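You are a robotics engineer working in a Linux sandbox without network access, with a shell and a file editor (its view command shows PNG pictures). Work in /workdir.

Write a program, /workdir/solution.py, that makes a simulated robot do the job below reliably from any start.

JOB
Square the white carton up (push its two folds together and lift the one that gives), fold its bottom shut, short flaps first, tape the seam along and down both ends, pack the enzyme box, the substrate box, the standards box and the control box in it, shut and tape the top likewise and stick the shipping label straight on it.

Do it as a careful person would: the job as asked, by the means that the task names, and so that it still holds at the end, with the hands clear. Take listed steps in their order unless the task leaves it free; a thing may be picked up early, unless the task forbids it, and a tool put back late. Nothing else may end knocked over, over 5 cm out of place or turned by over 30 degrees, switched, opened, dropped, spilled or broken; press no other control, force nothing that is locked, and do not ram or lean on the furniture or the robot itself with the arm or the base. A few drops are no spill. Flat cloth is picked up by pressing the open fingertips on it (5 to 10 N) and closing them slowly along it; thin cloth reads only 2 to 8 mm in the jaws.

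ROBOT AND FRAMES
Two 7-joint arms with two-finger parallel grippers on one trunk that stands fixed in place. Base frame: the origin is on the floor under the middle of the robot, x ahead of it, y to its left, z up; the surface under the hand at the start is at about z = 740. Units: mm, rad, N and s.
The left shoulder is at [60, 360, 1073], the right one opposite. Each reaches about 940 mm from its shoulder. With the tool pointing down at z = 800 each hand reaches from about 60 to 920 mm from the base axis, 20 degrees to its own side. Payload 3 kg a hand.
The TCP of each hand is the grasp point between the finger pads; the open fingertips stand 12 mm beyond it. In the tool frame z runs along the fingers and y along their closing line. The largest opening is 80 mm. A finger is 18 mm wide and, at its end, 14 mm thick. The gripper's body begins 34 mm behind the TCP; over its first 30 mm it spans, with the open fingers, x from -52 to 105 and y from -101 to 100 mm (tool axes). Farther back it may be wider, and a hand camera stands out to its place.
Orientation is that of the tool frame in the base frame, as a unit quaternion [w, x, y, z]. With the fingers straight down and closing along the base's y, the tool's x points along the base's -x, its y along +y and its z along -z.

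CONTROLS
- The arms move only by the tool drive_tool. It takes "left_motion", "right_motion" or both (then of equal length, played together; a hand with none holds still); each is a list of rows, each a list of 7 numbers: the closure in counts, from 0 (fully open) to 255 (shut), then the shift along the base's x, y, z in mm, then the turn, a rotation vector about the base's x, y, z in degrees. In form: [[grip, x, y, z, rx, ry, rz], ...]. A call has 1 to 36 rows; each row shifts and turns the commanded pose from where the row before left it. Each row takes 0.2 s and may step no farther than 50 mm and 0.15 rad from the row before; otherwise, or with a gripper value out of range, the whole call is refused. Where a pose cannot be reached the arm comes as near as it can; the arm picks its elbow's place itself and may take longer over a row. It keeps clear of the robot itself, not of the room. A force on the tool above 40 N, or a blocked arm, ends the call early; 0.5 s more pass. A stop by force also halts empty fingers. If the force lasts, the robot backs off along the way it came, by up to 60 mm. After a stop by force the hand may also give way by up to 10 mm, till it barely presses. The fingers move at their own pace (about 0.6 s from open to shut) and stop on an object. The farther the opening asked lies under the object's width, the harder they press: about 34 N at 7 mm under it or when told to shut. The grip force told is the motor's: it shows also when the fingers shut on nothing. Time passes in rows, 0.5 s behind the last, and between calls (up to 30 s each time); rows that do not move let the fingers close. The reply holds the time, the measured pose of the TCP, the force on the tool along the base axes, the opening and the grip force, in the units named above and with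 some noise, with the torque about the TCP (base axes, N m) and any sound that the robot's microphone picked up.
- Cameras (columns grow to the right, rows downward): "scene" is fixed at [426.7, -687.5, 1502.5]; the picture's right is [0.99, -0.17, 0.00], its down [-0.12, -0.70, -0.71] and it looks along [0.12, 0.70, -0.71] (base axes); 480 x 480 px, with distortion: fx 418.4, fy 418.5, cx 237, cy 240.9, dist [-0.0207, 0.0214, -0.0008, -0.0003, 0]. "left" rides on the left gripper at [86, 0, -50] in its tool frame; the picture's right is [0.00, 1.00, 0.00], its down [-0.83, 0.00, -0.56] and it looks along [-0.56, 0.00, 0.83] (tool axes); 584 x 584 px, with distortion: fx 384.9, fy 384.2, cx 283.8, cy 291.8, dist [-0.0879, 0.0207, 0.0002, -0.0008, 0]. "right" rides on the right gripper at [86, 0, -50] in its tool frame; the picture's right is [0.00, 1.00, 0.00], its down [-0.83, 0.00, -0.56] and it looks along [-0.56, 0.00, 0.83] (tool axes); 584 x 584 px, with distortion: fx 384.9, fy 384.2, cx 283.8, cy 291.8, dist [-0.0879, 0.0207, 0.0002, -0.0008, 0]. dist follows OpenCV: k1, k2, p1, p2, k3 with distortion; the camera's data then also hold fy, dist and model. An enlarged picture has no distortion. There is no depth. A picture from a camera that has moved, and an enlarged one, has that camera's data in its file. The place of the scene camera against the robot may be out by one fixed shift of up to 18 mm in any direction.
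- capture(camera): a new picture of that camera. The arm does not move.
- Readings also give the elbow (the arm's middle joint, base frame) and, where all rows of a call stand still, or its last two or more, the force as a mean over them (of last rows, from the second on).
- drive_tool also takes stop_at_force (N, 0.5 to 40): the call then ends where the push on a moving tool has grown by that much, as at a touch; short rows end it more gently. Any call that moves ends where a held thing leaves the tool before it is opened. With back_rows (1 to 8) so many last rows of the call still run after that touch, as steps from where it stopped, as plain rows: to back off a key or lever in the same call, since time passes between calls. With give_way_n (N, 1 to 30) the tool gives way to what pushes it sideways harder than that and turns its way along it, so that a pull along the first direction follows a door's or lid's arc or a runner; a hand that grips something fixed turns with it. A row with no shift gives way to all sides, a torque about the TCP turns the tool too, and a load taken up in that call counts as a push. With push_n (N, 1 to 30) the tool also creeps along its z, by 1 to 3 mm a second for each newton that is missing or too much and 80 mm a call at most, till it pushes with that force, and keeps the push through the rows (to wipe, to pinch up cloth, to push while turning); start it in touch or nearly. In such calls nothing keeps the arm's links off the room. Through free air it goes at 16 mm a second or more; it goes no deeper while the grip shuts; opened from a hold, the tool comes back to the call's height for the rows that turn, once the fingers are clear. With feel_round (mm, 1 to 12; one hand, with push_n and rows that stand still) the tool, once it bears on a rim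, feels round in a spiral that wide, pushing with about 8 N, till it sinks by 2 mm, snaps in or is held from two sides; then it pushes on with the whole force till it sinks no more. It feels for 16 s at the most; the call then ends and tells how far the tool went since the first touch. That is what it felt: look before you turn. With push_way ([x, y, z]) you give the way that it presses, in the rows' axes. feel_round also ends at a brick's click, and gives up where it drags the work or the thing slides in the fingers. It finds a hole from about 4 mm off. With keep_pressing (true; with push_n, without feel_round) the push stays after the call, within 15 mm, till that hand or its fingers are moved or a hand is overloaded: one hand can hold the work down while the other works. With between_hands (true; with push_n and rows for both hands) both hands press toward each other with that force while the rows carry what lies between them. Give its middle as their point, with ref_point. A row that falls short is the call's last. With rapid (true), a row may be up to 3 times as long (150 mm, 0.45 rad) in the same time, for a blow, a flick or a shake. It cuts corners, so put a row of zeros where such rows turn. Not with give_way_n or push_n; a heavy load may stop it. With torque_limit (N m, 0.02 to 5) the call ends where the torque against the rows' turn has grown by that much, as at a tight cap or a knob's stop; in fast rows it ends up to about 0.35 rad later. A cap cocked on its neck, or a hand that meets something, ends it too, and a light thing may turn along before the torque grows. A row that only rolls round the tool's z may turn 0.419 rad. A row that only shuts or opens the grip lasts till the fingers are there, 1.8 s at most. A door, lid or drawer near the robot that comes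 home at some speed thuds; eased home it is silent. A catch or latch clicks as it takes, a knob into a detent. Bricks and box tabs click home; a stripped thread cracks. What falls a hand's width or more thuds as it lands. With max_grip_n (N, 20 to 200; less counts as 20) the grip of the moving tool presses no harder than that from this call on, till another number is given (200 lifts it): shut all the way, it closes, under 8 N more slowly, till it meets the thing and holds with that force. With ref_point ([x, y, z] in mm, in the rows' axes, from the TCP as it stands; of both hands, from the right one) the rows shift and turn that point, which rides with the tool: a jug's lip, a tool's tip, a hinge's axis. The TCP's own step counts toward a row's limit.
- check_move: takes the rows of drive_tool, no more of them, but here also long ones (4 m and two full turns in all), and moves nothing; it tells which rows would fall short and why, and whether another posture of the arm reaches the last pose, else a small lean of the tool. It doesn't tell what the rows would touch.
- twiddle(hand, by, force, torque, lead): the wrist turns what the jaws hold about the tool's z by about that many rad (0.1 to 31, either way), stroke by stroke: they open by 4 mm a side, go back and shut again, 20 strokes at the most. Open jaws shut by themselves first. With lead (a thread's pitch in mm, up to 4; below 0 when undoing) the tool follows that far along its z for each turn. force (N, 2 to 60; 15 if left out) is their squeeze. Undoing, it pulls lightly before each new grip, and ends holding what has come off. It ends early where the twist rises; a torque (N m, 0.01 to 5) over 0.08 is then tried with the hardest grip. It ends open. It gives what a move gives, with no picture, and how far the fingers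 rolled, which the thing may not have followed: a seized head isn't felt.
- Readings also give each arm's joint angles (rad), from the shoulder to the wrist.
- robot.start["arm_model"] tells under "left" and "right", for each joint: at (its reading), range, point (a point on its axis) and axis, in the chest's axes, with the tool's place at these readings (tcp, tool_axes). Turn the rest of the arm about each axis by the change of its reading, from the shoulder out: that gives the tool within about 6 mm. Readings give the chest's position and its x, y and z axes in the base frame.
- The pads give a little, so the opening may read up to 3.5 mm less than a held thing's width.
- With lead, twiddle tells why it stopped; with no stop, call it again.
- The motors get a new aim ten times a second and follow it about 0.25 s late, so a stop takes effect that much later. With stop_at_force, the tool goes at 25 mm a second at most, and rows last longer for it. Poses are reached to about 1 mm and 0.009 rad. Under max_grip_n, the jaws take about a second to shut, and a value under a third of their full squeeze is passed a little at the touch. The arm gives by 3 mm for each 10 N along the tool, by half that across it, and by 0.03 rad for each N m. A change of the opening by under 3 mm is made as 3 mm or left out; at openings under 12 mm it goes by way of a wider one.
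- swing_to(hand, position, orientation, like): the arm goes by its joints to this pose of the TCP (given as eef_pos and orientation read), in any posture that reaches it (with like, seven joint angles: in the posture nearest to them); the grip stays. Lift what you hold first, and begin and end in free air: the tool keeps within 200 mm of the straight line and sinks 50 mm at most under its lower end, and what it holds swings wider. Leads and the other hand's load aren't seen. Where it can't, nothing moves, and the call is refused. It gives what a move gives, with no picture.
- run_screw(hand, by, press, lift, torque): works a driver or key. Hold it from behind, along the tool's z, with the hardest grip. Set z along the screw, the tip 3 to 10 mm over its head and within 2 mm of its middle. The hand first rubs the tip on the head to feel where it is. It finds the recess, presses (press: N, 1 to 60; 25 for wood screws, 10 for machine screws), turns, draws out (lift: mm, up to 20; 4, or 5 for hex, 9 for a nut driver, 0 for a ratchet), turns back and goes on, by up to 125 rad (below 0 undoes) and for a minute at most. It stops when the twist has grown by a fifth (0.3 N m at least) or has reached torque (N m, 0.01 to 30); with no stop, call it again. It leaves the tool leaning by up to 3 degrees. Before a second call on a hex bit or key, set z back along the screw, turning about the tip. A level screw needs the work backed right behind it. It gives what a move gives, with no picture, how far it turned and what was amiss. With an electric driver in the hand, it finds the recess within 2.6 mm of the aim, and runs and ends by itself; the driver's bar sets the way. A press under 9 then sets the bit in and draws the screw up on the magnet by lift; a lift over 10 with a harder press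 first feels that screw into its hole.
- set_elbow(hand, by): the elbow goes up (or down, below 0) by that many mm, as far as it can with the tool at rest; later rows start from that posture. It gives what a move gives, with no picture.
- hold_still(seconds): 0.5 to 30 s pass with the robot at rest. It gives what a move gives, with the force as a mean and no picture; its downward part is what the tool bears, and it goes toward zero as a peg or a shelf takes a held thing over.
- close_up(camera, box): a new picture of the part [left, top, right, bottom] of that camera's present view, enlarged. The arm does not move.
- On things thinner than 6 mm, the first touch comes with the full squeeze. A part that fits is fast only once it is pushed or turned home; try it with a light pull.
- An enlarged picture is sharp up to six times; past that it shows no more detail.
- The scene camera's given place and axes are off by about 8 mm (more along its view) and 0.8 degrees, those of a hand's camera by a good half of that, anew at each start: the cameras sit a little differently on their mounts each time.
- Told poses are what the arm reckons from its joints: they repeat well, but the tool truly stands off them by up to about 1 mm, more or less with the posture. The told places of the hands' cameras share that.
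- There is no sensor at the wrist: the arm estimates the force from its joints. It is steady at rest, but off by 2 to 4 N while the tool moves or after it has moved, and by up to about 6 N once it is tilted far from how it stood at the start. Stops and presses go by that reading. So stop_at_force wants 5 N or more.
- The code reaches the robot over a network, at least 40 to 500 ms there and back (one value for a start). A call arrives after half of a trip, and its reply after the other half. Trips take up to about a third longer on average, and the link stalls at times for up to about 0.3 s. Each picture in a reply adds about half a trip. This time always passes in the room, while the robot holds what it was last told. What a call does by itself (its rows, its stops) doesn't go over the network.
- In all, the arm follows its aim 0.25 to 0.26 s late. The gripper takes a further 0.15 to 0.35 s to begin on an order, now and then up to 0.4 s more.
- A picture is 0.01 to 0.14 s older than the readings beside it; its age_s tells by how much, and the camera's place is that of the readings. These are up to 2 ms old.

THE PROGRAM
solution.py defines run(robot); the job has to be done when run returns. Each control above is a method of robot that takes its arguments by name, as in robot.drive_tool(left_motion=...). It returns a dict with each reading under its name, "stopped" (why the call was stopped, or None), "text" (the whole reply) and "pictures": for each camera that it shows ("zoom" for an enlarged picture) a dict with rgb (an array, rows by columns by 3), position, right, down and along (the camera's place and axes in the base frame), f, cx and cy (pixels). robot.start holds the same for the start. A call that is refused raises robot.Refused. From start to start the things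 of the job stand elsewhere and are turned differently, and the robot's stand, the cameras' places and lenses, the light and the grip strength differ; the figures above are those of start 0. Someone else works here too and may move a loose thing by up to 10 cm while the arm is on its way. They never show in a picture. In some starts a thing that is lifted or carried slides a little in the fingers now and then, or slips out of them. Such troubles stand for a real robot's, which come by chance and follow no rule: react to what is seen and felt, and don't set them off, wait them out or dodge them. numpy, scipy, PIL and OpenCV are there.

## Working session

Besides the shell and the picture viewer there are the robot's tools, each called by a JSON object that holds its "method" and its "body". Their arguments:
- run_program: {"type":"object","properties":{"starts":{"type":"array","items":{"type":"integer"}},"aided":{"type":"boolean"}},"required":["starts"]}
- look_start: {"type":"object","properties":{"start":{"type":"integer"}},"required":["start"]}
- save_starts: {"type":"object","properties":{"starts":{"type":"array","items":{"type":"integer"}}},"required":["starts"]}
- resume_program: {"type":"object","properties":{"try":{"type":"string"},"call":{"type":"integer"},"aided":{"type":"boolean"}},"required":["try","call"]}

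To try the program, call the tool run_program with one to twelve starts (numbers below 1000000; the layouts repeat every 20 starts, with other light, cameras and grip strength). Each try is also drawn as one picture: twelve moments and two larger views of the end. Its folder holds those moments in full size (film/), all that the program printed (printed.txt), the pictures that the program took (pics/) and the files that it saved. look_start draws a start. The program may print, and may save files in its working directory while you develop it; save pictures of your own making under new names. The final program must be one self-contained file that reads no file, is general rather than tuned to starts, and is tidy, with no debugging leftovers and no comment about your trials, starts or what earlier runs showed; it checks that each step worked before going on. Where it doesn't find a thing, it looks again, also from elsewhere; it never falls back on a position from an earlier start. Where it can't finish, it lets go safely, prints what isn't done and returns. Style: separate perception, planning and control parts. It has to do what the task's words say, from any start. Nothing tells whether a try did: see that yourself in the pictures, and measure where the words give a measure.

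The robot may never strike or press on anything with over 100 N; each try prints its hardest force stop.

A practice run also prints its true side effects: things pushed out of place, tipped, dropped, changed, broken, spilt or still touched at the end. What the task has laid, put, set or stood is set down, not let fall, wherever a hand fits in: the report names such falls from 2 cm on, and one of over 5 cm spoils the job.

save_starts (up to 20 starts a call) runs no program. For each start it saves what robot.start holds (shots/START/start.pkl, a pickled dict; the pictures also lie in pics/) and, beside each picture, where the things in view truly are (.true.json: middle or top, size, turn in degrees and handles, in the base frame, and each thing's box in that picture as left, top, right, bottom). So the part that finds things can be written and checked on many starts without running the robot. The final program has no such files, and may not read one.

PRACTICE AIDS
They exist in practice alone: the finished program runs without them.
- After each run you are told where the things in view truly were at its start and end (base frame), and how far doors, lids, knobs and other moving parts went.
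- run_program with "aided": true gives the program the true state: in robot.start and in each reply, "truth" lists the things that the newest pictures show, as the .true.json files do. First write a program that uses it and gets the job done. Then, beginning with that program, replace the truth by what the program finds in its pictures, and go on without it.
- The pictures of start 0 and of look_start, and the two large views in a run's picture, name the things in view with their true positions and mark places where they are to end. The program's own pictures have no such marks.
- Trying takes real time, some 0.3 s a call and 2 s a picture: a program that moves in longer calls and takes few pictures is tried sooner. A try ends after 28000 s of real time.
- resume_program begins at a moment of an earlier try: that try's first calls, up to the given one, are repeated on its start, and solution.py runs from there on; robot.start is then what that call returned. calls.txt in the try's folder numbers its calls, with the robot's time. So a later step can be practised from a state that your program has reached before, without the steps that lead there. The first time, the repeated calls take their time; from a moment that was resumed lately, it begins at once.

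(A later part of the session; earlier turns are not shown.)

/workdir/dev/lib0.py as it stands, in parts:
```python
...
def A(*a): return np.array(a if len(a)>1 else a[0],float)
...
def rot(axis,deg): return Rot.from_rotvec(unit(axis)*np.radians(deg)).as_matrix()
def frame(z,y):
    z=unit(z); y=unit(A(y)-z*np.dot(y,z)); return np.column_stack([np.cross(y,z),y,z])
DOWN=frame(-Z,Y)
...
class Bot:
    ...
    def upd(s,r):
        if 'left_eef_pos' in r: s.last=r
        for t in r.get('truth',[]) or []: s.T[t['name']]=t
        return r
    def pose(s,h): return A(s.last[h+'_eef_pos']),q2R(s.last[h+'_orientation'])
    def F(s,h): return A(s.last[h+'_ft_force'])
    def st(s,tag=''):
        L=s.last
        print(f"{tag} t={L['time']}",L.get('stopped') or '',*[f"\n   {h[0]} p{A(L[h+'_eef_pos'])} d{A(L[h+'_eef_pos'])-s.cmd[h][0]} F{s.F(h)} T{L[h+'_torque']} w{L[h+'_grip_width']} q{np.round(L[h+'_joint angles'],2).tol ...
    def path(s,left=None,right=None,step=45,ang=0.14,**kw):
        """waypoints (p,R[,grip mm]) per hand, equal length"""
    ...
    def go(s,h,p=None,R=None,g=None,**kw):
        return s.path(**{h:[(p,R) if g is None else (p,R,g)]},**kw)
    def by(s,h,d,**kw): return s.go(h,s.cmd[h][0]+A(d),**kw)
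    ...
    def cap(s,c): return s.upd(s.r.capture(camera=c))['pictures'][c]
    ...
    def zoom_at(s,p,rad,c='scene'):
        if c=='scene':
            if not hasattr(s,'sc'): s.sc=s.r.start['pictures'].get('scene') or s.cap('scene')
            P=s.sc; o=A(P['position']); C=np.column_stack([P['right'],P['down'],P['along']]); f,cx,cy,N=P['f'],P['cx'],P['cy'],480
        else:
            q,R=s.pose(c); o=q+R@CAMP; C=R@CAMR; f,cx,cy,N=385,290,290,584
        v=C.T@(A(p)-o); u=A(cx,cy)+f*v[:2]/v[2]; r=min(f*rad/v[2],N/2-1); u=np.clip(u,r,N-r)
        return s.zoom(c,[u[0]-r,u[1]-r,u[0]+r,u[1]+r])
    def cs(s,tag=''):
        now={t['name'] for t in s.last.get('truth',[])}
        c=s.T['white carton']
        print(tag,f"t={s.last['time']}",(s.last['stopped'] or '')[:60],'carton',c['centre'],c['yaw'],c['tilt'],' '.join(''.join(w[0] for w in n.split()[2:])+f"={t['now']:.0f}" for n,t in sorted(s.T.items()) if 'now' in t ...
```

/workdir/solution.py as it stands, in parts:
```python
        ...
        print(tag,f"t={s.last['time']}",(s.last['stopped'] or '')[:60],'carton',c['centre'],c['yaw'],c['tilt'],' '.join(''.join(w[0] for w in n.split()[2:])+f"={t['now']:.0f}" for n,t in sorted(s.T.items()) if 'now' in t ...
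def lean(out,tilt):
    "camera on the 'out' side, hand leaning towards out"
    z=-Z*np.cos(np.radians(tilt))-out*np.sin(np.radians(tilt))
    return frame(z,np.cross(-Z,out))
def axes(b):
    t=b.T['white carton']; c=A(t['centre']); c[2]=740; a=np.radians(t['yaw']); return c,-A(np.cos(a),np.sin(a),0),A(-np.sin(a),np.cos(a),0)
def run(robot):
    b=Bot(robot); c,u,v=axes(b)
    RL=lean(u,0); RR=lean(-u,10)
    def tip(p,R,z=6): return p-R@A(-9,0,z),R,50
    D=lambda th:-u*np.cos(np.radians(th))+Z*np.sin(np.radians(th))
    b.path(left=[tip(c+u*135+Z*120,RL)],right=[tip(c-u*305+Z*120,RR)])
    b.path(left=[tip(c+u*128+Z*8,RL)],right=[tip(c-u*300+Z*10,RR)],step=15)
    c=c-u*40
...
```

```bash
cd /workdir; python3 - <<'E'
s=open('dev/lib0.py').read()
s=s.replace("if 'now' in t and n in now)","if 'now' in t and n in now and abs(t['now'])>.6 and 'back wall' not in n)")
s+='''
def lean(out,tilt):
    "camera on the 'out' side, hand leaning towards out"
    z=-Z*np.cos(np.radians(tilt))-out*np.sin(np.radians(tilt))
    return frame(z,np.cross(-Z,out))
def axes(b):
    t=b.T['white carton']; c=A(t['centre']); c[2]=740; a=np.radians(t['yaw']); return c,-A(np.cos(a),np.sin(a),0),A(-np.sin(a),np.cos(a),0)
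def wrap(a,p=180): return (a+p/2)%p-p/2
def park(b,x0,y):
    for i,n in enumerate(sorted(('enzyme','substrate','standards','control'),key=lambda n:-b.T[n+' box']['centre'][1])):
        t=b.T[n+' box']; p=A(t['centre']); R=rot(Z,wrap(t['yaw']+20)-20)@DOWN; q=A(x0+i*90,y,p[2]+1)
        b.path(left=[(p+Z*100,R,80),(p,R),(p,R,0),(p,R),(p,R),(p+Z*70,R),(q+Z*70,DOWN),(q+Z*10,DOWN),(q,DOWN),(q,DOWN),(q,DOWN,80),(q,DOWN),(q+Z*100,DOWN)])
'''
open('dev/lib0.py','w').write(s)
E
cat > dev/e3.py <<'E'
def run(robot):
    b=Bot(robot); park(b,460,520); c,u,v=axes(b)
    R=frame(-Z,u); p=c-u*60+Z*26
    b.path(right=[(p+Z*60,R,80),(p+Z*6,R)]); b.go('right',p-Z*8,stop_at_force=5,step=1); b.cs('press'); print(b.cmd['right'][0])
    b.go('right',A(570,60,b.cmd['right'][0][2]),DOWN,step=10,ang=.03); b.cs('drag'); b.by('right',Z*80)
    c,u,v=axes(b)
    RL=lean(u,0)
    def tip(p,R,z=6): return p-R@A(-9,0,z),R,50
    def fork(p,t,z): R=rot(v,t)@frame(-Z,u); return p-R@A(0,-40,z),R,80
    D=lambda th:-u*np.cos(np.radians(th))+Z*np.sin(np.radians(th))
    b.path(left=[tip(c+u*135+Z*120,RL)],right=[fork(c-u*305+Z*80,20,12)])
    b.path(left=[tip(c+u*128+Z*8,RL)],right=[fork(c-u*300+Z*6,20,12)],step=15); b.cs('down')
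    b.path(left=[tip(c+u*119+Z*8,RL)],right=[fork(c-u*294+Z*6,20,12)],step=5); b.cs()
    b.path(right=[fork(c-u*283+Z*6,20,12)],stop_at_force=8,step=1); b.cs(); b.cap('right'); b.cap('scene')
    r=-(b.cmd['right'][0]+b.cmd['right'][1]@A(0,-40,12)-c)@u-120; print('r',r)
    for th in (10,20,30,45,60,70,78):
        k=np.clip((th-30)/40,0,1)
        RL=lean(u,28*k)
        b.path(left=[tip(c+u*119+Z*10,RL)],right=[fork(c-u*123+Z*3+D(th)*170,20,2)],step=6,ang=.05); b.cs(th)
    b.cap('right')
    def top(th,t=8): R=rot(v,t)@frame(-Z,u); return c-u*123+Z*3+D(th)*170+u*77+Z*3.5-R@A(0,40,12),R,80
    p,R,_=top(78); b.go('right',p+Z*5,R,step=2,ang=.03); b.cs('tilt'); b.go('right',p-Z*6,stop_at_force=5,step=1); b.cs('press'); off=b.cmd['right'][0]-p; print(off); b.cap('right'); b.cap('scene')
    b.path(left=[(b.cmd['left'][0]+u*20+Z*50,None),(b.cmd['left'][0]+u*200+Z*220,DOWN)],step=20); b.cs('left off')
    th0=78
    for th in (90,100,110,115):
        b.path(right=[(top(x)[0]+off,None) for x in np.linspace(th0,th,7)[1:]]); th0=th; b.cs(th)
    for i in range(5): b.by('right',Z*5-u*15,step=4); b.cs('rel')
    b.by('right',Z*50)
    b.upd(robot.hold_still(seconds=5)); b.cs(); b.zoom_at(c+Z*80,330)
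E
./mk lib0.py e3.py
```

```text
(no output)
```

{"method": "run_program", "body": {"starts": [12], "aided": true}}

```text
start 12: the program ran to its end; ended at 94 s after 39 calls; force stops 0; side effects: none; picture: runs/008_start12/film.png
truly, at the start (base frame, mm): white carton middle [581.0, 90.0, 742.0], turned -93.0 degrees; enzyme box middle [472.0, 345.0, 758.0], turned 0.0 degrees; white carton inside top [537.0, 92.0, 828.0], turned -93.0 degrees; substrate box middle [620.0, 319.0, 759.0], turned 176.0 degrees; standards box middle [734.0, 297.0, 757.0], turned 45.0 degrees; control box middle [542.0, 499.0, 756.0], turned -172.0 degrees; white carton back top flap middle [666.0, -85.0, 752.0], turned to 0.0 degrees (shut 90.0, open 0.0); white carton back wall middle [572.0, -80.0, 752.0], turned to 178.0 degrees (shut 90.0, open 0.0); leaflet middle [885.0, -17.0, 873.0], turned -89.0 degrees; blue tape gun middle [664.0, -334.0, 769.0], turned 0.0 degrees; white carton left bottom flap middle [494.0, 130.0, 749.0], turned to 0.0 degrees (shut 90.0, open 0.0); white carton left wall middle [583.0, 125.0, 749.0], turned to 2.0 degrees (shut 90.0, open 0.0); white carton back bottom flap middle [478.0, -75.0, 752.0], turned to 0.0 degrees (shut 90.0, open 0.0); white carton front bottom flap middle [488.0, 95.0, 742.0], turned to 0.0 degrees (shut 90.0, open 0.0); white carton front top flap middle [675.0, 85.0, 742.0], turned to 0.0 degrees (shut 90.0, open 0.0); white carton left top flap middle [673.0, 120.0, 749.0], turned to 0.0 degrees (shut 90.0, open 0.0)
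truly, at the end (base frame, mm): white carton middle [587.0, 162.0, 742.0], turned -93.0 degrees; enzyme box middle [551.0, 520.0, 758.0], turned 0.0 degrees; white carton inside top [542.0, 165.0, 828.0], turned -93.0 degrees; substrate box middle [640.0, 520.0, 759.0], turned -180.0 degrees; standards box middle [729.0, 520.0, 757.0], turned 0.0 degrees; control box middle [460.0, 520.0, 756.0], turned -180.0 degrees; shipping label middle [581.0, -517.0, 815.0], turned -72.0 degrees; white carton back wall middle [578.0, 6.0, 810.0], turned to 157.7 degrees (shut 90.0, open 0.0); white carton back bottom flap middle [485.0, 10.0, 810.0], turned to 0.0 degrees (shut 90.0, open 0.0); white carton back top flap middle [672.0, 1.0, 810.0], turned to 0.0 degrees (shut 90.0, open 0.0); white carton right bottom flap middle [486.0, -32.0, 774.0], turned to -0.0 degrees (shut 90.0, open 0.0); white carton left wall middle [589.0, 205.0, 778.0], turned to 22.3 degrees (shut 90.0, open 0.0); white carton left bottom flap middle [499.0, 209.0, 778.0], turned to 0.0 degrees (shut 90.0, open 0.0); white carton left top flap middle [679.0, 200.0, 778.0], turned to 0.0 degrees (shut 90.0, open 0.0); white carton front bottom flap middle [493.0, 167.0, 742.0], turned to 0.1 degrees (shut 90.0, open 0.0); white carton front top flap middle [680.0, 158.0, 742.0], turned to 0.6 degrees (shut 90.0, open 0.0)
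truly, parts that move: white carton back top flap turns from 90 (shut) to 0 (open) degrees: 0 at the start, 0 to 0 on the way, 0 at the end; white carton back wall turns from 90 (shut) to 0 (open) degrees: 178 at the start, 100.7 to 178 on the way, 157.7 at the end; white carton left bottom flap turns from 90 (shut) to 0 (open) degrees: 0 at the start, 0 to 0 on the way, 0 at the end; white carton left wall turns from 90 (shut) to 0 (open) degrees: 2 at the start, 2 to 79.3 on the way, 22.3 at the end; white carton back bottom flap turns from 90 (shut) to 0 (open) degrees: 0 at the start, 0 to 0 on the way, 0 at the end; white carton front bottom flap turns from 90 (shut) to 0 (open) degrees: 0 at the start, 0 to 0.1 on the way, 0.1 at the end; white carton front top flap turns from 90 (shut) to 0 (open) degrees: 0 at the start, 0 to 0.6 on the way, 0.6 at the end; white carton left top flap turns from 90 (shut) to 0 (open) degrees: 0 at the start, 0 to 0 on the way, 0 at the end
77.9  30.2 765.6]
drag t=36.8  carton [581.0, 91.0, 742.0] -93.0 0 lw=2 FL [-1.   1.3 -1.3] FR [-0.9 -1.3  0. ]
down t=43.8  carton [581.0, 91.0, 742.0] -93.0 0 lw=2 FL [-1.1 -0.6  1.5] FR [-1.7 -0.4  0.7]
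 t=44.9  carton [581.0, 89.0, 742.0] -93.0 0 lw=2 FL [0.1 3.1 1. ] FR [-0.5 -1.9 -1.1]
 t=48.2 stopped in row 12 (right hand): the force on the tool change carton [581.0, 93.0, 742.0] -93.0 0 lw=2 FL [-0.5  1.7  0.5] FR [-1.3 -1.7  1.1]
r 167.67523294854607
10 t=50.2  carton [581.0, 93.0, 747.0] -93.0 2 lw=2 FL [ 0.7  0.7 -1.6] FR [-1.1 -2.1 -1.3]
20 t=51.9  carton [581.0, 96.0, 756.0] -93.0 6 lw=2 FL [ 0.5  5.  -2.1] FR [-0.2 -7.9 -1.2]
30 t=53.8  carton [582.0, 101.0, 764.0] -93.0 11 lw=2 FL [ 1.6 14.1 -1.4] FR [ -1.1 -17.4   1. ]
45 t=56.1  carton [581.0, 91.0, 742.0] -93.0 0 lw=45 FL [ 0.2  3.3 -3.9] FR [ 0.3 -5.4 -0.2]
60 t=58.4  carton [580.0, 89.0, 745.0] -94.0 1 lw=60 FL [0.7 1.6 2.1] FR [ 0.9 -3.4  0. ]
70 t=60.1  carton [580.0, 89.0, 746.0] -94.0 2 lw=70 FL [-0.4  0.8  8.7] FR [-0.3 -3.1 -0.6]
78 t=61.6  carton [579.0, 88.0, 746.0] -94.0 2 lw=79 FL [-0.6  2.4  8.4] FR [-0.9 -2.5  0.4]
tilt t=64.0  carton [582.0, 87.0, 747.0] -93.0 3 lw=75 rw=75 FL [0.8 1.6 5.7] FR [-0.6 -2.9  3.2]
press t=67.0 stopped in row 11 (right hand): the force on the tool change carton [582.0, 87.0, 743.0] -93.0 1 lw=78 rw=78 FL [0.  1.  0.8] FR [-0.7 -1.8  1.6]
[ 0.3 -0.4  0.6]
left off t=71.4  carton [587.0, 162.0, 742.0] -93.0 0 lw=22 rw=22 FL [-1.1 -1.6 -0.3] FR [-0.1 -0.6 -0.6]
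90 t=73.3  carton [587.0, 162.0, 742.0] -93.0 0 lw=22 rw=22 FL [-1.2 -1.1 -0.3] FR [ 0.5 -1.6  0. ]
100 t=75.2  carton [587.0, 162.0, 742.0] -93.0 0 lw=22 rw=22 FL [-0.5 -2.2 -0.1] FR [-1.3 -1.8  1. ]
110 t=77.2  carton [587.0, 162.0, 742.0] -93.0 0 lw=22 rw=22 FL [-0.8 -1.3 -0.9] FR [-0.4 -1.9  0.2]
115 t=79.1  carton [587.0, 162.0, 742.0] -93.0 0 lw=22 rw=22 FL [-1.4 -1.3 -0.8] FR [-0.4 -1.7  0. ]
rel t=80.6  carton [587.0, 162.0, 742.0] -93.0 0 lw=22 rw=22 FL [-1.3 -1.1 -0.7] FR [ 0.   0.9 -1.7]
rel t=82.1  carton [587.0, 162.0, 742.0] -93.0 0 lw=22 rw=22 FL [-1.1 -1.4 -0.7] FR [-0.7 -0.6 -0.2]
rel t=83.6  carton [587.0, 162.0, 742.0] -93.0 0 lw=22 rw=22 FL [-1.5 -1.  -0.7] FR [-0.7  0.8 -0.8]
rel t=85.1  carton [587.0, 162.0, 742.0] -93.0 0 lw=22 rw=22 FL [-1.5 -0.7  0. ] FR [-0.8  0.3 -0.6]
rel t=86.6  carton [587.0, 162.0, 742.0] -93.0 0 lw=22 rw=22 FL [-1.7 -0.9 -0.2] FR [-0.6  0.  -0.4]
 t=93.3  carton [587.0, 162.0, 742.0] -93.0 0 lw=22 rw=22 FL [-0.8 -0.5 -1.4] FR [-0.3 -0.2 -1.1]
```

```bash
cd /workdir; ./p | head -16; ./v 3 400
```

```text
press t=35.3 stopped in row 9 (right hand): the force on the tool changed carton [581.0, 90.0, 742.0] -93.0 0 lw=2 FL [-1.7  0.6 -1.7] FR [1.2 0.3 0.6]
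[577.9  30.2 765.6]
drag t=36.8  carton [581.0, 91.0, 742.0] -93.0 0 lw=2 FL [-1.   1.3 -1.3] FR [-0.9 -1.3  0. ]
down t=43.8  carton [581.0, 91.0, 742.0] -93.0 0 lw=2 FL [-1.1 -0.6  1.5] FR [-1.7 -0.4  0.7]
 t=44.9  carton [581.0, 89.0, 742.0] -93.0 0 lw=2 FL [0.1 3.1 1. ] FR [-0.5 -1.9 -1.1]
 t=48.2 stopped in row 12 (right hand): the force on the tool change carton [581.0, 93.0, 742.0] -93.0 0 lw=2 FL [-0.5  1.7  0.5] FR [-1.3 -1.7  1.1]
r 167.67523294854607
10 t=50.2  carton [581.0, 93.0, 747.0] -93.0 2 lw=2 FL [ 0.7  0.7 -1.6] FR [-1.1 -2.1 -1.3]
20 t=51.9  carton [581.0, 96.0, 756.0] -93.0 6 lw=2 FL [ 0.5  5.  -2.1] FR [-0.2 -7.9 -1.2]
30 t=53.8  carton [582.0, 101.0, 764.0] -93.0 11 lw=2 FL [ 1.6 14.1 -1.4] FR [ -1.1 -17.4   1. ]
45 t=56.1  carton [581.0, 91.0, 742.0] -93.0 0 lw=45 FL [ 0.2  3.3 -3.9] FR [ 0.3 -5.4 -0.2]
60 t=58.4  carton [580.0, 89.0, 745.0] -94.0 1 lw=60 FL [0.7 1.6 2.1] FR [ 0.9 -3.4  0. ]
70 t=60.1  carton [580.0, 89.0, 746.0] -94.0 2 lw=70 FL [-0.4  0.8  8.7] FR [-0.3 -3.1 -0.6]
78 t=61.6  carton [579.0, 88.0, 746.0] -94.0 2 lw=79 FL [-0.6  2.4  8.4] FR [-0.9 -2.5  0.4]
tilt t=64.0  carton [582.0, 87.0, 747.0] -93.0 3 lw=75 rw=75 FL [0.8 1.6 5.7] FR [-0.6 -2.9  3.2]
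press t=67.0 stopped in row 11 (right hand): the force on the tool change carton [582.0, 87.0, 743.0] -93.0 1 lw=78 rw=78 FL [0.  1.  0.8] FR [-0.7 -1.8  1.6]
```

View /workdir/tmp/m1.jpg

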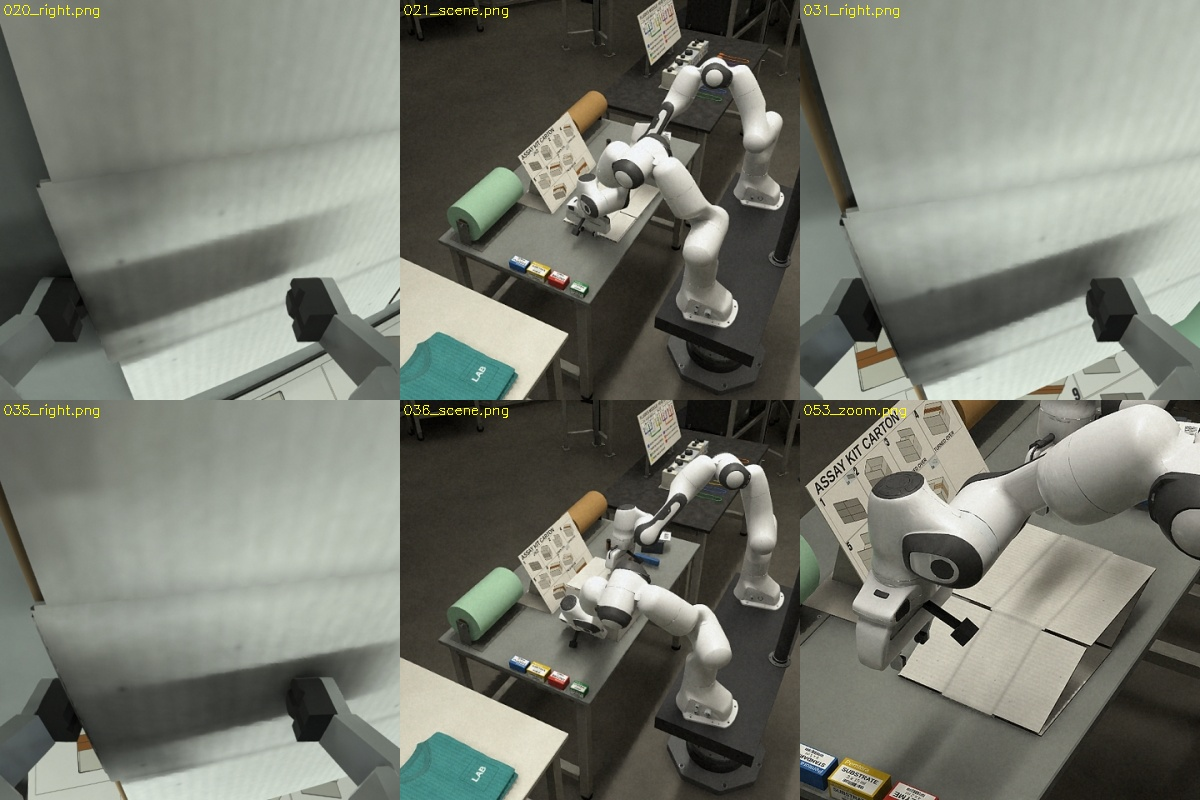

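```bash
cd /workdir; head -8 runs/008*/calls.txt; cat > dev/e3.py <<'E'
def run(robot):
    b=Bot(robot); b.cap('scene'); c,u,v=axes(b)
    R=frame(-Z,u); p=c-u*60+Z*26
    b.path(right=[(p+Z*60,R,80),(p+Z*6,R)]); b.go('right',p-Z*3,step=2); b.cs('press'); print(b.cmd['right'][0])
    b.go('right',A(570,60,b.cmd['right'][0][2]),DOWN,step=10,ang=.03); b.cs('drag'); b.by('right',Z*80)
    c,u,v=axes(b)
    RL=lean(u,0)
    def tip(p,R,z=6): return p-R@A(-9,0,z),R,50
    def fork(p,t,z): R=rot(v,t)@frame(-Z,u); return p-R@A(0,-40,z),R,80
    D=lambda th:-u*np.cos(np.radians(th))+Z*np.sin(np.radians(th))
    b.path(left=[tip(c+u*135+Z*120,RL)],right=[fork(c-u*305+Z*80,12,12)])
    b.path(left=[tip(c+u*128+Z*8,RL)],right=[fork(c-u*300+Z*5,12,12)],step=15)
    b.path(left=[tip(c+u*119+Z*8,RL)],right=[fork(c-u*294+Z*5,12,12)],step=5)
    b.path(right=[fork(c-u*285+Z*5,12,12)],step=2); b.cs()
    for th in (8,14,20,30,45,60):
        k=np.clip((th-30)/50,0,1)
        RL=lean(u,40*k)
        b.path(left=[tip(c+u*(119+4*k)+Z*8+D(th)*25*k,RL)],right=[fork(c-u*(116+min(7,th/6))+Z*3+D(th)*170,12,7)],step=6,ang=.05); b.cs(th)
    def top(th,t=6): R=rot(v,t)@frame(-Z,u); return c-u*123+Z*3+D(th)*170+u*79+Z*3.5-R@A(0,40,12),R,80
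    b.path(left=[tip(c+u*123+Z*8+D(th)*25,lean(u,40)) for th in (70,80,88)],right=[top(th) for th in (70,80,88)],step=6,ang=.05); b.cs(88)
    off=-Z*3
    b.by('right',off); b.cs('press')
    b.path(left=[(b.cmd['left'][0]+u*20+Z*50,None),(b.cmd['left'][0]+u*200+Z*220,DOWN)],step=20); b.cs('left off')
    th0=88
    for T in (120,130,140,145):
        for th in (100,T,th0-10):
            b.path(right=[(top(x)[0]+off,None) for x in np.linspace(th0,th,15)[1:]]); th0=th; b.cs(th)
            if th==T: break
        b.path(right=[(top(x)[0]+off,None) for x in np.linspace(T,90,15)[1:]]); b.cs(90)
        if T==120: th0=90; continue
        b.by('right',Z*5); b.by('right',Z*5-u*80,step=5); b.by('right',Z*40); b.cs('rel')
        b.upd(robot.hold_still(seconds=10)); b.cs()
        c,u,v=axes(b); th0=b.T['white carton left wall']['now']
        b.go('right',top(th0)[0]+Z*20-u*4); b.go('right',top(th0)[0]+off-u*4,step=3); b.cs('press')
E
./mk lib0.py e3.py
```

```text
1 7.4 s drive_tool
2 14.7 s drive_tool
3 22.2 s drive_tool
4 30.1 s drive_tool
5 32.8 s drive_tool
6 35.3 s drive_tool
7 36.8 s drive_tool
8 38.1 s drive_tool
```

{"method": "resume_program", "body": {"try": "008_start12", "call": 4, "aided": true}}

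```text
start 12: the program ran to its end; ended at 167 s after 48 calls; force stops 1, the hardest at 46 N; side effects: kit carton back is still touched; picture: runs/009_start12/film.png
truly, at the start (base frame, mm): white carton middle [581.0, 90.0, 742.0], turned -93.0 degrees; enzyme box middle [472.0, 345.0, 758.0], turned 0.0 degrees; white carton inside top [537.0, 92.0, 828.0], turned -93.0 degrees; substrate box middle [620.0, 319.0, 759.0], turned 176.0 degrees; standards box middle [734.0, 297.0, 757.0], turned 45.0 degrees; control box middle [542.0, 499.0, 756.0], turned -172.0 degrees; white carton back top flap middle [666.0, -85.0, 752.0], turned to 0.0 degrees (shut 90.0, open 0.0); white carton back wall middle [572.0, -80.0, 752.0], turned to 178.0 degrees (shut 90.0, open 0.0); leaflet middle [885.0, -17.0, 873.0], turned -89.0 degrees; blue tape gun middle [664.0, -334.0, 769.0], turned 0.0 degrees; white carton left bottom flap middle [494.0, 130.0, 749.0], turned to 0.0 degrees (shut 90.0, open 0.0); white carton left wall middle [583.0, 125.0, 749.0], turned to 2.0 degrees (shut 90.0, open 0.0); white carton back bottom flap middle [478.0, -75.0, 752.0], turned to 0.0 degrees (shut 90.0, open 0.0); white carton front bottom flap middle [488.0, 95.0, 742.0], turned to 0.0 degrees (shut 90.0, open 0.0); white carton front top flap middle [675.0, 85.0, 742.0], turned to 0.0 degrees (shut 90.0, open 0.0); white carton left top flap middle [673.0, 120.0, 749.0], turned to 0.0 degrees (shut 90.0, open 0.0)
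truly, at the end (base frame, mm): white carton middle [570.0, 93.0, 742.0], turned -90.0 degrees; enzyme box middle [551.0, 520.0, 758.0], turned 0.0 degrees; substrate box middle [640.0, 520.0, 759.0], turned -180.0 degrees; standards box middle [729.0, 520.0, 757.0], turned 0.0 degrees; control box middle [460.0, 520.0, 756.0], turned -180.0 degrees; white carton back wall middle [570.0, 86.0, 915.0], turned to 92.5 degrees (shut 90.0, open 0.0); white carton right wall middle [569.0, -33.0, 829.0], turned to 87.5 degrees (shut 90.0, open 0.0); white carton back bottom flap middle [476.0, 86.0, 915.0], turned to 0.1 degrees (shut 90.0, open 0.0); white carton back top flap middle [664.0, 85.0, 915.0], turned to 0.1 degrees (shut 90.0, open 0.0); white carton right bottom flap middle [479.0, -32.0, 828.0], turned to -0.0 degrees (shut 90.0, open 0.0); white carton right top flap middle [659.0, -33.0, 828.0], turned to -0.0 degrees (shut 90.0, open 0.0); white carton front bottom flap middle [476.0, 94.0, 742.0], turned to 0.1 degrees (shut 90.0, open 0.0); white carton front top flap middle [664.0, 92.0, 742.0], turned to 0.1 degrees (shut 90.0, open 0.0); white carton left wall middle [571.0, 211.0, 829.0], turned to 87.5 degrees (shut 90.0, open 0.0); white carton left bottom flap middle [481.0, 212.0, 829.0], turned to -0.0 degrees (shut 90.0, open 0.0); white carton left top flap middle [661.0, 210.0, 829.0], turned to -0.0 degrees (shut 90.0, open 0.0)
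truly, parts that move: white carton back top flap turns from 90 (shut) to 0 (open) degrees: 0 at the start, 0 to 0.1 on the way, 0.1 at the end; white carton back wall turns from 90 (shut) to 0 (open) degrees: 178 at the start, 45 to 178 on the way, 92.5 at the end; white carton left bottom flap turns from 90 (shut) to 0 (open) degrees: 0 at the start, 0 to 0 on the way, -0 at the end; white carton left wall turns from 90 (shut) to 0 (open) degrees: 2 at the start, 2 to 135 on the way, 87.5 at the end; white carton back bottom flap turns from 90 (shut) to 0 (open) degrees: 0 at the start, 0 to 0.1 on the way, 0.1 at the end; white carton front bottom flap turns from 90 (shut) to 0 (open) degrees: 0 at the start, 0 to 0.1 on the way, 0.1 at the end; white carton front top flap turns from 90 (shut) to 0 (open) degrees: 0 at the start, 0 to 0.1 on the way, 0.1 at the end; white carton left top flap turns from 90 (shut) to 0 (open) degrees: 0 at the start, 0 to 0 on the way, -0 at the end
.0] -91.0 1 lw=48 FL [-0.9  3.   0.1] FR [ 0.  -4.2  0.8]
60 t=55.9  carton [572.0, 111.0, 749.0] -91.0 3 lw=66 FL [ 0.6  1.1 -2.8] FR [ 0.2 -3.8 -0.1]
88 t=59.6  carton [573.0, 113.0, 742.0] -91.0 0 lw=89 FL [ 0.5 -3.1 -0.3] FR [ 1.  -3.2  8.2]
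press t=60.5  carton [573.0, 113.0, 742.0] -91.0 0 lw=89 FL [ 0.4 -2.8 -0.4] FR [ 0.2 -3.1 11.1]
left off t=64.7  carton [573.0, 113.0, 742.0] -91.0 0 lw=89 FL [-0.5  0.3 -0.3] FR [-0.4 -2.3 11.6]
100 t=68.2  carton [573.0, 113.0, 742.0] -91.0 0 lw=101 FL [-1.2  0.6 -0.1] FR [ 2.6 -0.4 11.9]
120 t=71.7  carton [572.0, 104.0, 742.0] -91.0 0 lw=125 FL [-1.   0.6 -0.5] FR [-0.9 -0.6  4.2]
90 t=75.2  carton [572.0, 96.0, 742.0] -91.0 0 lw=97 FL [-1.3  1.3 -0.1] FR [-2.8  1.4 11.8]
100 t=78.7  carton [572.0, 96.0, 742.0] -91.0 0 lw=107 FL [-2.2  0.   0.5] FR [-1.9  0.7  7.8]
130 t=82.2  carton [571.0, 103.0, 742.0] -91.0 0 lw=135 FL [-1.8 -0.6  0.3] FR [-0.3 -2.7  2.9]
90 t=85.7  carton [571.0, 98.0, 742.0] -91.0 0 lw=96 FL [-0.7 -0.8  0.9] FR [-2.6  1.8 12.1]
rel t=91.6  carton [571.0, 98.0, 742.0] -91.0 0 lw=77 FL [ 0.4 -1.1 -1.3] FR [-0.3 -0.7 -0.3]
 t=102.3  carton [571.0, 98.0, 742.0] -91.0 0 lw=77 FL [-0.5 -1.5 -0.5] FR [ 0.1 -0.5 -0.1]
press t=105.5  carton [572.0, 98.0, 742.0] -91.0 0 lw=77 FL [-2.1 -2.3  0.5] FR [-3.4 -2.6  5.8]
100 t=109.0  carton [572.0, 98.0, 742.0] -91.0 0 lw=101 FL [-2.3 -2.5  0.5] FR [ 0.  -1.5  3.2]
140 t=112.5  carton [574.0, 110.0, 742.0] -91.0 0 lw=135 FL [ 1.  -1.4 -0.2] FR [ -2.2 -11.8  24.5]
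90 t=116.0  carton [570.0, 96.0, 742.0] -91.0 0 lw=92 FL [-0.7 -0.9 -0.3] FR [-0.1  1.   5.9]
rel t=122.0  carton [570.0, 96.0, 742.0] -91.0 0 lw=85 FL [-0.7  0.   0.3] FR [-0.9 -1.4  0.5]
 t=132.7  carton [570.0, 96.0, 742.0] -91.0 0 lw=85 FL [-0.6 -0.6 -0.8] FR [-0.7 -0.9  1.6]
press t=136.1  carton [570.0, 96.0, 742.0] -91.0 0 lw=85 FL [ 0.8 -0.7 -0.6] FR [-1.8 -1.4  6.4]
100 t=139.6  carton [570.0, 96.0, 742.0] -91.0 0 lw=102 FL [ 0.6 -0.7 -0.9] FR [-1.6 -0.5  3.6]
145 t=143.2 stopped in row 14 (right hand): the force on the tool passed carton [577.0, 118.0, 742.0] -91.0 0 lw=135 FL [-0.9  1.5  0.7] FR [-0.1 -0.7  4.2]
90 t=146.8  carton [570.0, 93.0, 742.0] -91.0 0 lw=93 FL [-0.9  1.2  0.6] FR [-1.7  0.9  7.9]
rel t=152.6  carton [570.0, 93.0, 742.0] -90.0 0 lw=87 FL [ 0.5 -0.1 -1.8] FR [-1.5  0.7 -1.6]
 t=163.3  carton [570.0, 93.0, 742.0] -90.0 0 lw=87 FL [-0.3  0.8 -1.8] FR [-2.   0.5 -1.4]
press t=166.8  carton [570.0, 93.0, 742.0] -90.0 0 lw=88 FL [ 0.  -1.  -0.3] FR [-2.2 -0.5  9.7]
```

```bash
cd /workdir; ./p | head -16
```

```text
press t=34.8  carton [582.0, 90.0, 742.0] -93.0 0 lw=2 FL [ 0.6 -0.3  1.7] FR [-0.3 -0.2  2.8]
[577.9  30.1 763. ]
drag t=36.3  carton [572.0, 119.0, 742.0] -91.0 0 lw=2 FL [ 0.5 -0.2  1.8] FR [-0.3 -3.9  4.2]
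 t=45.7  carton [572.0, 121.0, 742.0] -91.0 0 lw=2 FL [ 0.1  5.1 -0.4] FR [-0.4 -7.8  0.4]
8 t=47.0  carton [572.0, 121.0, 747.0] -91.0 2 lw=2 FL [ 0.1  5.4 -1. ] FR [-1.5 -5.5 -1.8]
14 t=48.3  carton [572.0, 122.0, 752.0] -91.0 5 lw=2 FL [ 0.1  6.3 -0.9] FR [ 0.3 -8.9 -1.2]
20 t=49.6  carton [572.0, 123.0, 757.0] -91.0 7 lw=2 FL [-0.3  8.3 -0.3] FR [  0.1 -10.6  -0.6]
30 t=51.3  carton [572.0, 127.0, 765.0] -91.0 11 lw=2 FL [ 0.8 14.1 -0.1] FR [  0.  -17.9   1.6]
45 t=53.6  carton [572.0, 113.0, 744.0] -91.0 1 lw=48 FL [-0.9  3.   0.1] FR [ 0.  -4.2  0.8]
60 t=55.9  carton [572.0, 111.0, 749.0] -91.0 3 lw=66 FL [ 0.6  1.1 -2.8] FR [ 0.2 -3.8 -0.1]
88 t=59.6  carton [573.0, 113.0, 742.0] -91.0 0 lw=89 FL [ 0.5 -3.1 -0.3] FR [ 1.  -3.2  8.2]
press t=60.5  carton [573.0, 113.0, 742.0] -91.0 0 lw=89 FL [ 0.4 -2.8 -0.4] FR [ 0.2 -3.1 11.1]
left off t=64.7  carton [573.0, 113.0, 742.0] -91.0 0 lw=89 FL [-0.5  0.3 -0.3] FR [-0.4 -2.3 11.6]
100 t=68.2  carton [573.0, 113.0, 742.0] -91.0 0 lw=101 FL [-1.2  0.6 -0.1] FR [ 2.6 -0.4 11.9]
120 t=71.7  carton [572.0, 104.0, 742.0] -91.0 0 lw=125 FL [-1.   0.6 -0.5] FR [-0.9 -0.6  4.2]
90 t=75.2  carton [572.0, 96.0, 742.0] -91.0 0 lw=97 FL [-1.3  1.3 -0.1] FR [-2.8  1.4 11.8]
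```

```bash
cd /workdir
cat > tmp/cam.py <<'E'
import cv2,json,numpy as np
class Cam:
    def __init__(s,f):
        s.im=cv2.imread(f); c=s.c=json.load(open(f[:-3]+'json')); s.C=np.array([c['right'],c['down'],c['along']]); s.o=np.array(c['position'])
        s.K=np.array([[c['f'],0,c['cx']],[0,c.get('fy',c['f']),c['cy']],[0,0,1]]); s.d=np.array(c.get('dist',[0]*5),float)
    def pr(s,P):
        P=np.asarray(P,float); v=(P.reshape(-1,3)-s.o)@s.C.T
        x,y=v[:,0]/v[:,2],v[:,1]/v[:,2]; k1,k2,p1,p2,k3=s.d; r=x*x+y*y; g=1+k1*r+k2*r*r
        u=np.stack([s.K[0,0]*(x*g+2*p1*x*y+p2*(r+2*x*x))+s.K[0,2],s.K[1,1]*(y*g+p1*(r+2*y*y)+2*p2*x*y)+s.K[1,2]],1)
        return u.reshape(P.shape[:-1]+(2,))
    def ray(s,u):
        n=cv2.undistortPoints(np.array(u,float).reshape(-1,1,2),s.K,s.d).reshape(-1,2); d=np.c_[n,np.ones(len(n))]@s.C; return d[0]/np.linalg.norm(d[0])
    def at(s,u,z): d=s.ray(u); return s.o+d*(z-s.o[2])/d[2]
    def ortho(s,o,a,b,W,H,res):
        i,j=np.meshgrid(np.arange(int(W*res))/res,np.arange(int(H*res))/res)
        P=np.array(o,float)+i[...,None]*np.array(a,float)+j[...,None]*np.array(b,float); u=s.pr(P).astype(np.float32)
        return cv2.remap(s.im,u[...,0],u[...,1],cv2.INTER_CUBIC)
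def tri(obs):
    M=0;r=0
    for c,u in obs: d=c.ray(u); Q=np.eye(3)-np.outer(d,d); M=M+Q; r=r+Q@c.o
    return np.linalg.solve(M,r)
E
cd runs/004_start1/pics; PYTHONPATH=/workdir/tmp python3 - <<'E'
from cam import *
np.set_printoptions(precision=1,suppress=True)
c5,c6,c8,c11,c12=[Cam(f) for f in('005_right.png','006_zoom.png','008_zoom.png','011_right.png','012_zoom.png')]
g=np.array([486,-157,740]); a=np.radians(-5); R=np.array([[np.cos(a),np.sin(a),0],[-np.sin(a),np.cos(a),0],[0,0,1]])
L=lambda p:R@(p-g)
print('roller top',L(tri([(c5,(205,465)),(c8,(105,427)),(c12,(110,281))])))
print('hub top',L(tri([(c5,(291,343)),(c11,(318,334))])))
print('blade tip top',L(tri([(c8,(268,374)),(c12,(183,374))])))
for z in(794,):
  print('roller',[L(c8.at(u,z)) for u in((31,427),(178,427),(105,354),(105,500))],'blade',L(c8.at((211,318),z)),L(c8.at((268,374),z)))
  print('roll',[L(c5.at(u,z)) for u in((223,342),(360,342),(291,273),(291,410))])
print('handle',[L(c5.at(u,780)) for u in((266,110),(291,111),(253,266),(278,268))])
print('handle near top',L(tri([(c5,(257,263)),(c11,(410,296))])))
print('plate',[L(c5.at(u,742)) for u in((312,254),(250,251))],L(c8.at((182,188),742)),L(c8.at((130,338),742)))
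print(L(np.array([391,-167,769])))
E
```

```text
Traceback (most recent call last):
  File "<stdin>", line 1, in <module>
  File "/workdir/tmp/cam.py", line 1, in <module>
    import cv2,json,numpy as np
ModuleNotFoundError: No module named 'cv2'
```

```bash
cd /workdir/runs/004_start1/pics; echo $PYTHONPATH; python3 - <<'E'
import sys; sys.path.insert(0,'/workdir/tmp')
from cam import *
np.set_printoptions(precision=1,suppress=True)
c5,c6,c8,c11,c12=[Cam(f) for f in('005_right.png','006_zoom.png','008_zoom.png','011_right.png','012_zoom.png')]
g=np.array([486,-157,740]); a=np.radians(-5); R=np.array([[np.cos(a),np.sin(a),0],[-np.sin(a),np.cos(a),0],[0,0,1]])
L=lambda p:R@(p-g)
print('roller top',L(tri([(c5,(205,465)),(c8,(105,427)),(c12,(110,281))])))
print('hub top',L(tri([(c5,(291,343)),(c11,(318,334))])))
print('blade tip top',L(tri([(c8,(268,374)),(c12,(183,374))])))
for z in(794,):
  print('roller',[L(c8.at(u,z)) for u in((31,427),(178,427),(105,354),(105,500))],'blade',L(c8.at((211,318),z)),L(c8.at((268,374),z)))
  print('roll',[L(c5.at(u,z)) for u in((223,342),(360,342),(291,273),(291,410))])
print('handle',[L(c5.at(u,780)) for u in((266,110),(291,111),(253,266),(278,268))])
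print('handle near top',L(tri([(c5,(257,263)),(c11,(410,296))])))
print('plate',[L(c5.at(u,742)) for u in((312,254),(250,251))],L(c8.at((182,188),742)),L(c8.at((130,338),742)))
print(L(np.array([391,-167,769])))
E
```

```text
roller top [144.2 -49.7  59.7]
hub top [38.4  8.7 64.2]
blade tip top [132.5 -23.3  58.5]
roller [array([147.6, -63.1,  54. ]), array([145.4, -38.3,  54. ]), array([134.2, -51.7,  54. ]), array([158.8, -49.5,  54. ])] blade [126.5 -34.4  54. ] [135.1 -23.9  54. ]
roll [array([ 46. , -44.3,  54. ]), array([36.6, 64.5, 54. ]), array([-13.5,   4.8,  54. ]), array([95.9, 14.5, 54. ])]
handle [array([-150.1,  -27.9,   40. ]), array([-151. ,   -6.8,   40. ]), array([-17.2, -26.9,  40. ]), array([-17.3,  -6.1,  40. ])]
handle near top [-20.1 -23.3  53.1]
plate [array([-35.3,  23.4,   2. ]), array([-33. , -34.2,   2. ])] [100.8 -45.    2. ] [132.9 -53.    2. ]
[-93.8 -18.2  29. ]
```

```bash
cd /workdir
cat >> dev/lib0.py <<'E'
def gun_grab(b,gx=-35):
    t=b.T['blue tape gun']; G=rot(Z,t['yaw']); o=A(t['centre']); o[2]=740
    p=o+G@A(gx,-18,32); R=G@DOWN; b.gun_home=(p,R); b.roller=DOWN.T@(A(141.5,-50.5,29)-A(gx,-18,32)); b.gc=DOWN.T@(A(0,0,29)-A(gx,-18,32))
    b.path(right=[(p+Z*120,R,60),(p+Z*15,R),(p,R),(p,R),(p,R,0)]+[(p,R)]*5)
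    b.go('right',p+Z*60,step=15)
def gs(b,tag=''):
    t=b.T['blue tape gun']; p,R=b.pose('right')
    print(tag,(b.last['stopped'] or '')[:70],'gun slip',R.T@(A(t['centre'])-p)-b.gc,'h',R.T@(A(t['handles'][0])-p),'roller',p+R@b.roller,'F',b.F('right'),'T',b.last['right_torque'],b.last['right_grip_width'],b.last['right_gripper_force'],[l for l in b.last['text'].split('\n') if 'sound' in l or 'hear' in l])
def gun_pose(b,p,travel,ln):
    "roller centre at p; handle leaning ln degrees towards travel"
    ax=np.cross(travel,Z); R=rot(ax,-ln)@frame(ax,-travel); return p-R@b.roller,R
E
cat > dev/e4.py <<'E'
def run(robot):
    b=Bot(robot); b.cap('scene'); c,u,v=axes(b)
    gun_grab(b); gs(b,'lift'); b.cap('right')
    p=c+u*60+Z*17; R=lean(u,20); b.path(left=[(p+Z*80,R,80),(p+Z*10,R)]); b.go('left',p,step=2); b.cs()
    o=A(700,-80,754+12)
    b.path(right=[(b.cmd['right'][0]+Z*150,None),gun_pose(b,o+A(-80,-100,150),-X,0),gun_pose(b,o+Z*15,-X,20)],step=30,ang=.1); gs(b,'up'); b.st(); b.cap('right'); b.cap('scene')
    for dz in(2,0,-1,-2,-3): b.go('right',*gun_pose(b,o+Z*dz,-X,20),step=3); gs(b,dz)
    for dx in(10,30,60,100): b.go('right',*gun_pose(b,o-Z*3-X*dx,-X,20),step=4); gs(b,dx)
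    b.cap('right'); b.zoom_at(o,200); o=o-X*100
    for ln in(0,-20,-35,-45,-50,-55,-60):
        l0=getattr(b,'ln',20); b.ln=ln
        b.path(right=[gun_pose(b,o-Z*2+Z*max(0,29.3*np.cos(np.radians(-l-113))-12),-X,l) for l in np.linspace(l0,ln,6)[1:]]); gs(b,ln)
    b.cap('right'); b.zoom_at(o,200)
    for i in range(3): b.by('right',Z*15,step=4); gs(b,'up')
    b.cap('right'); b.zoom_at(o,200); b.cs(); print([t for n,t in b.T.items() if 'tape' in n])
E
./mk lib0.py e4.py
```

```text
(no output)
```

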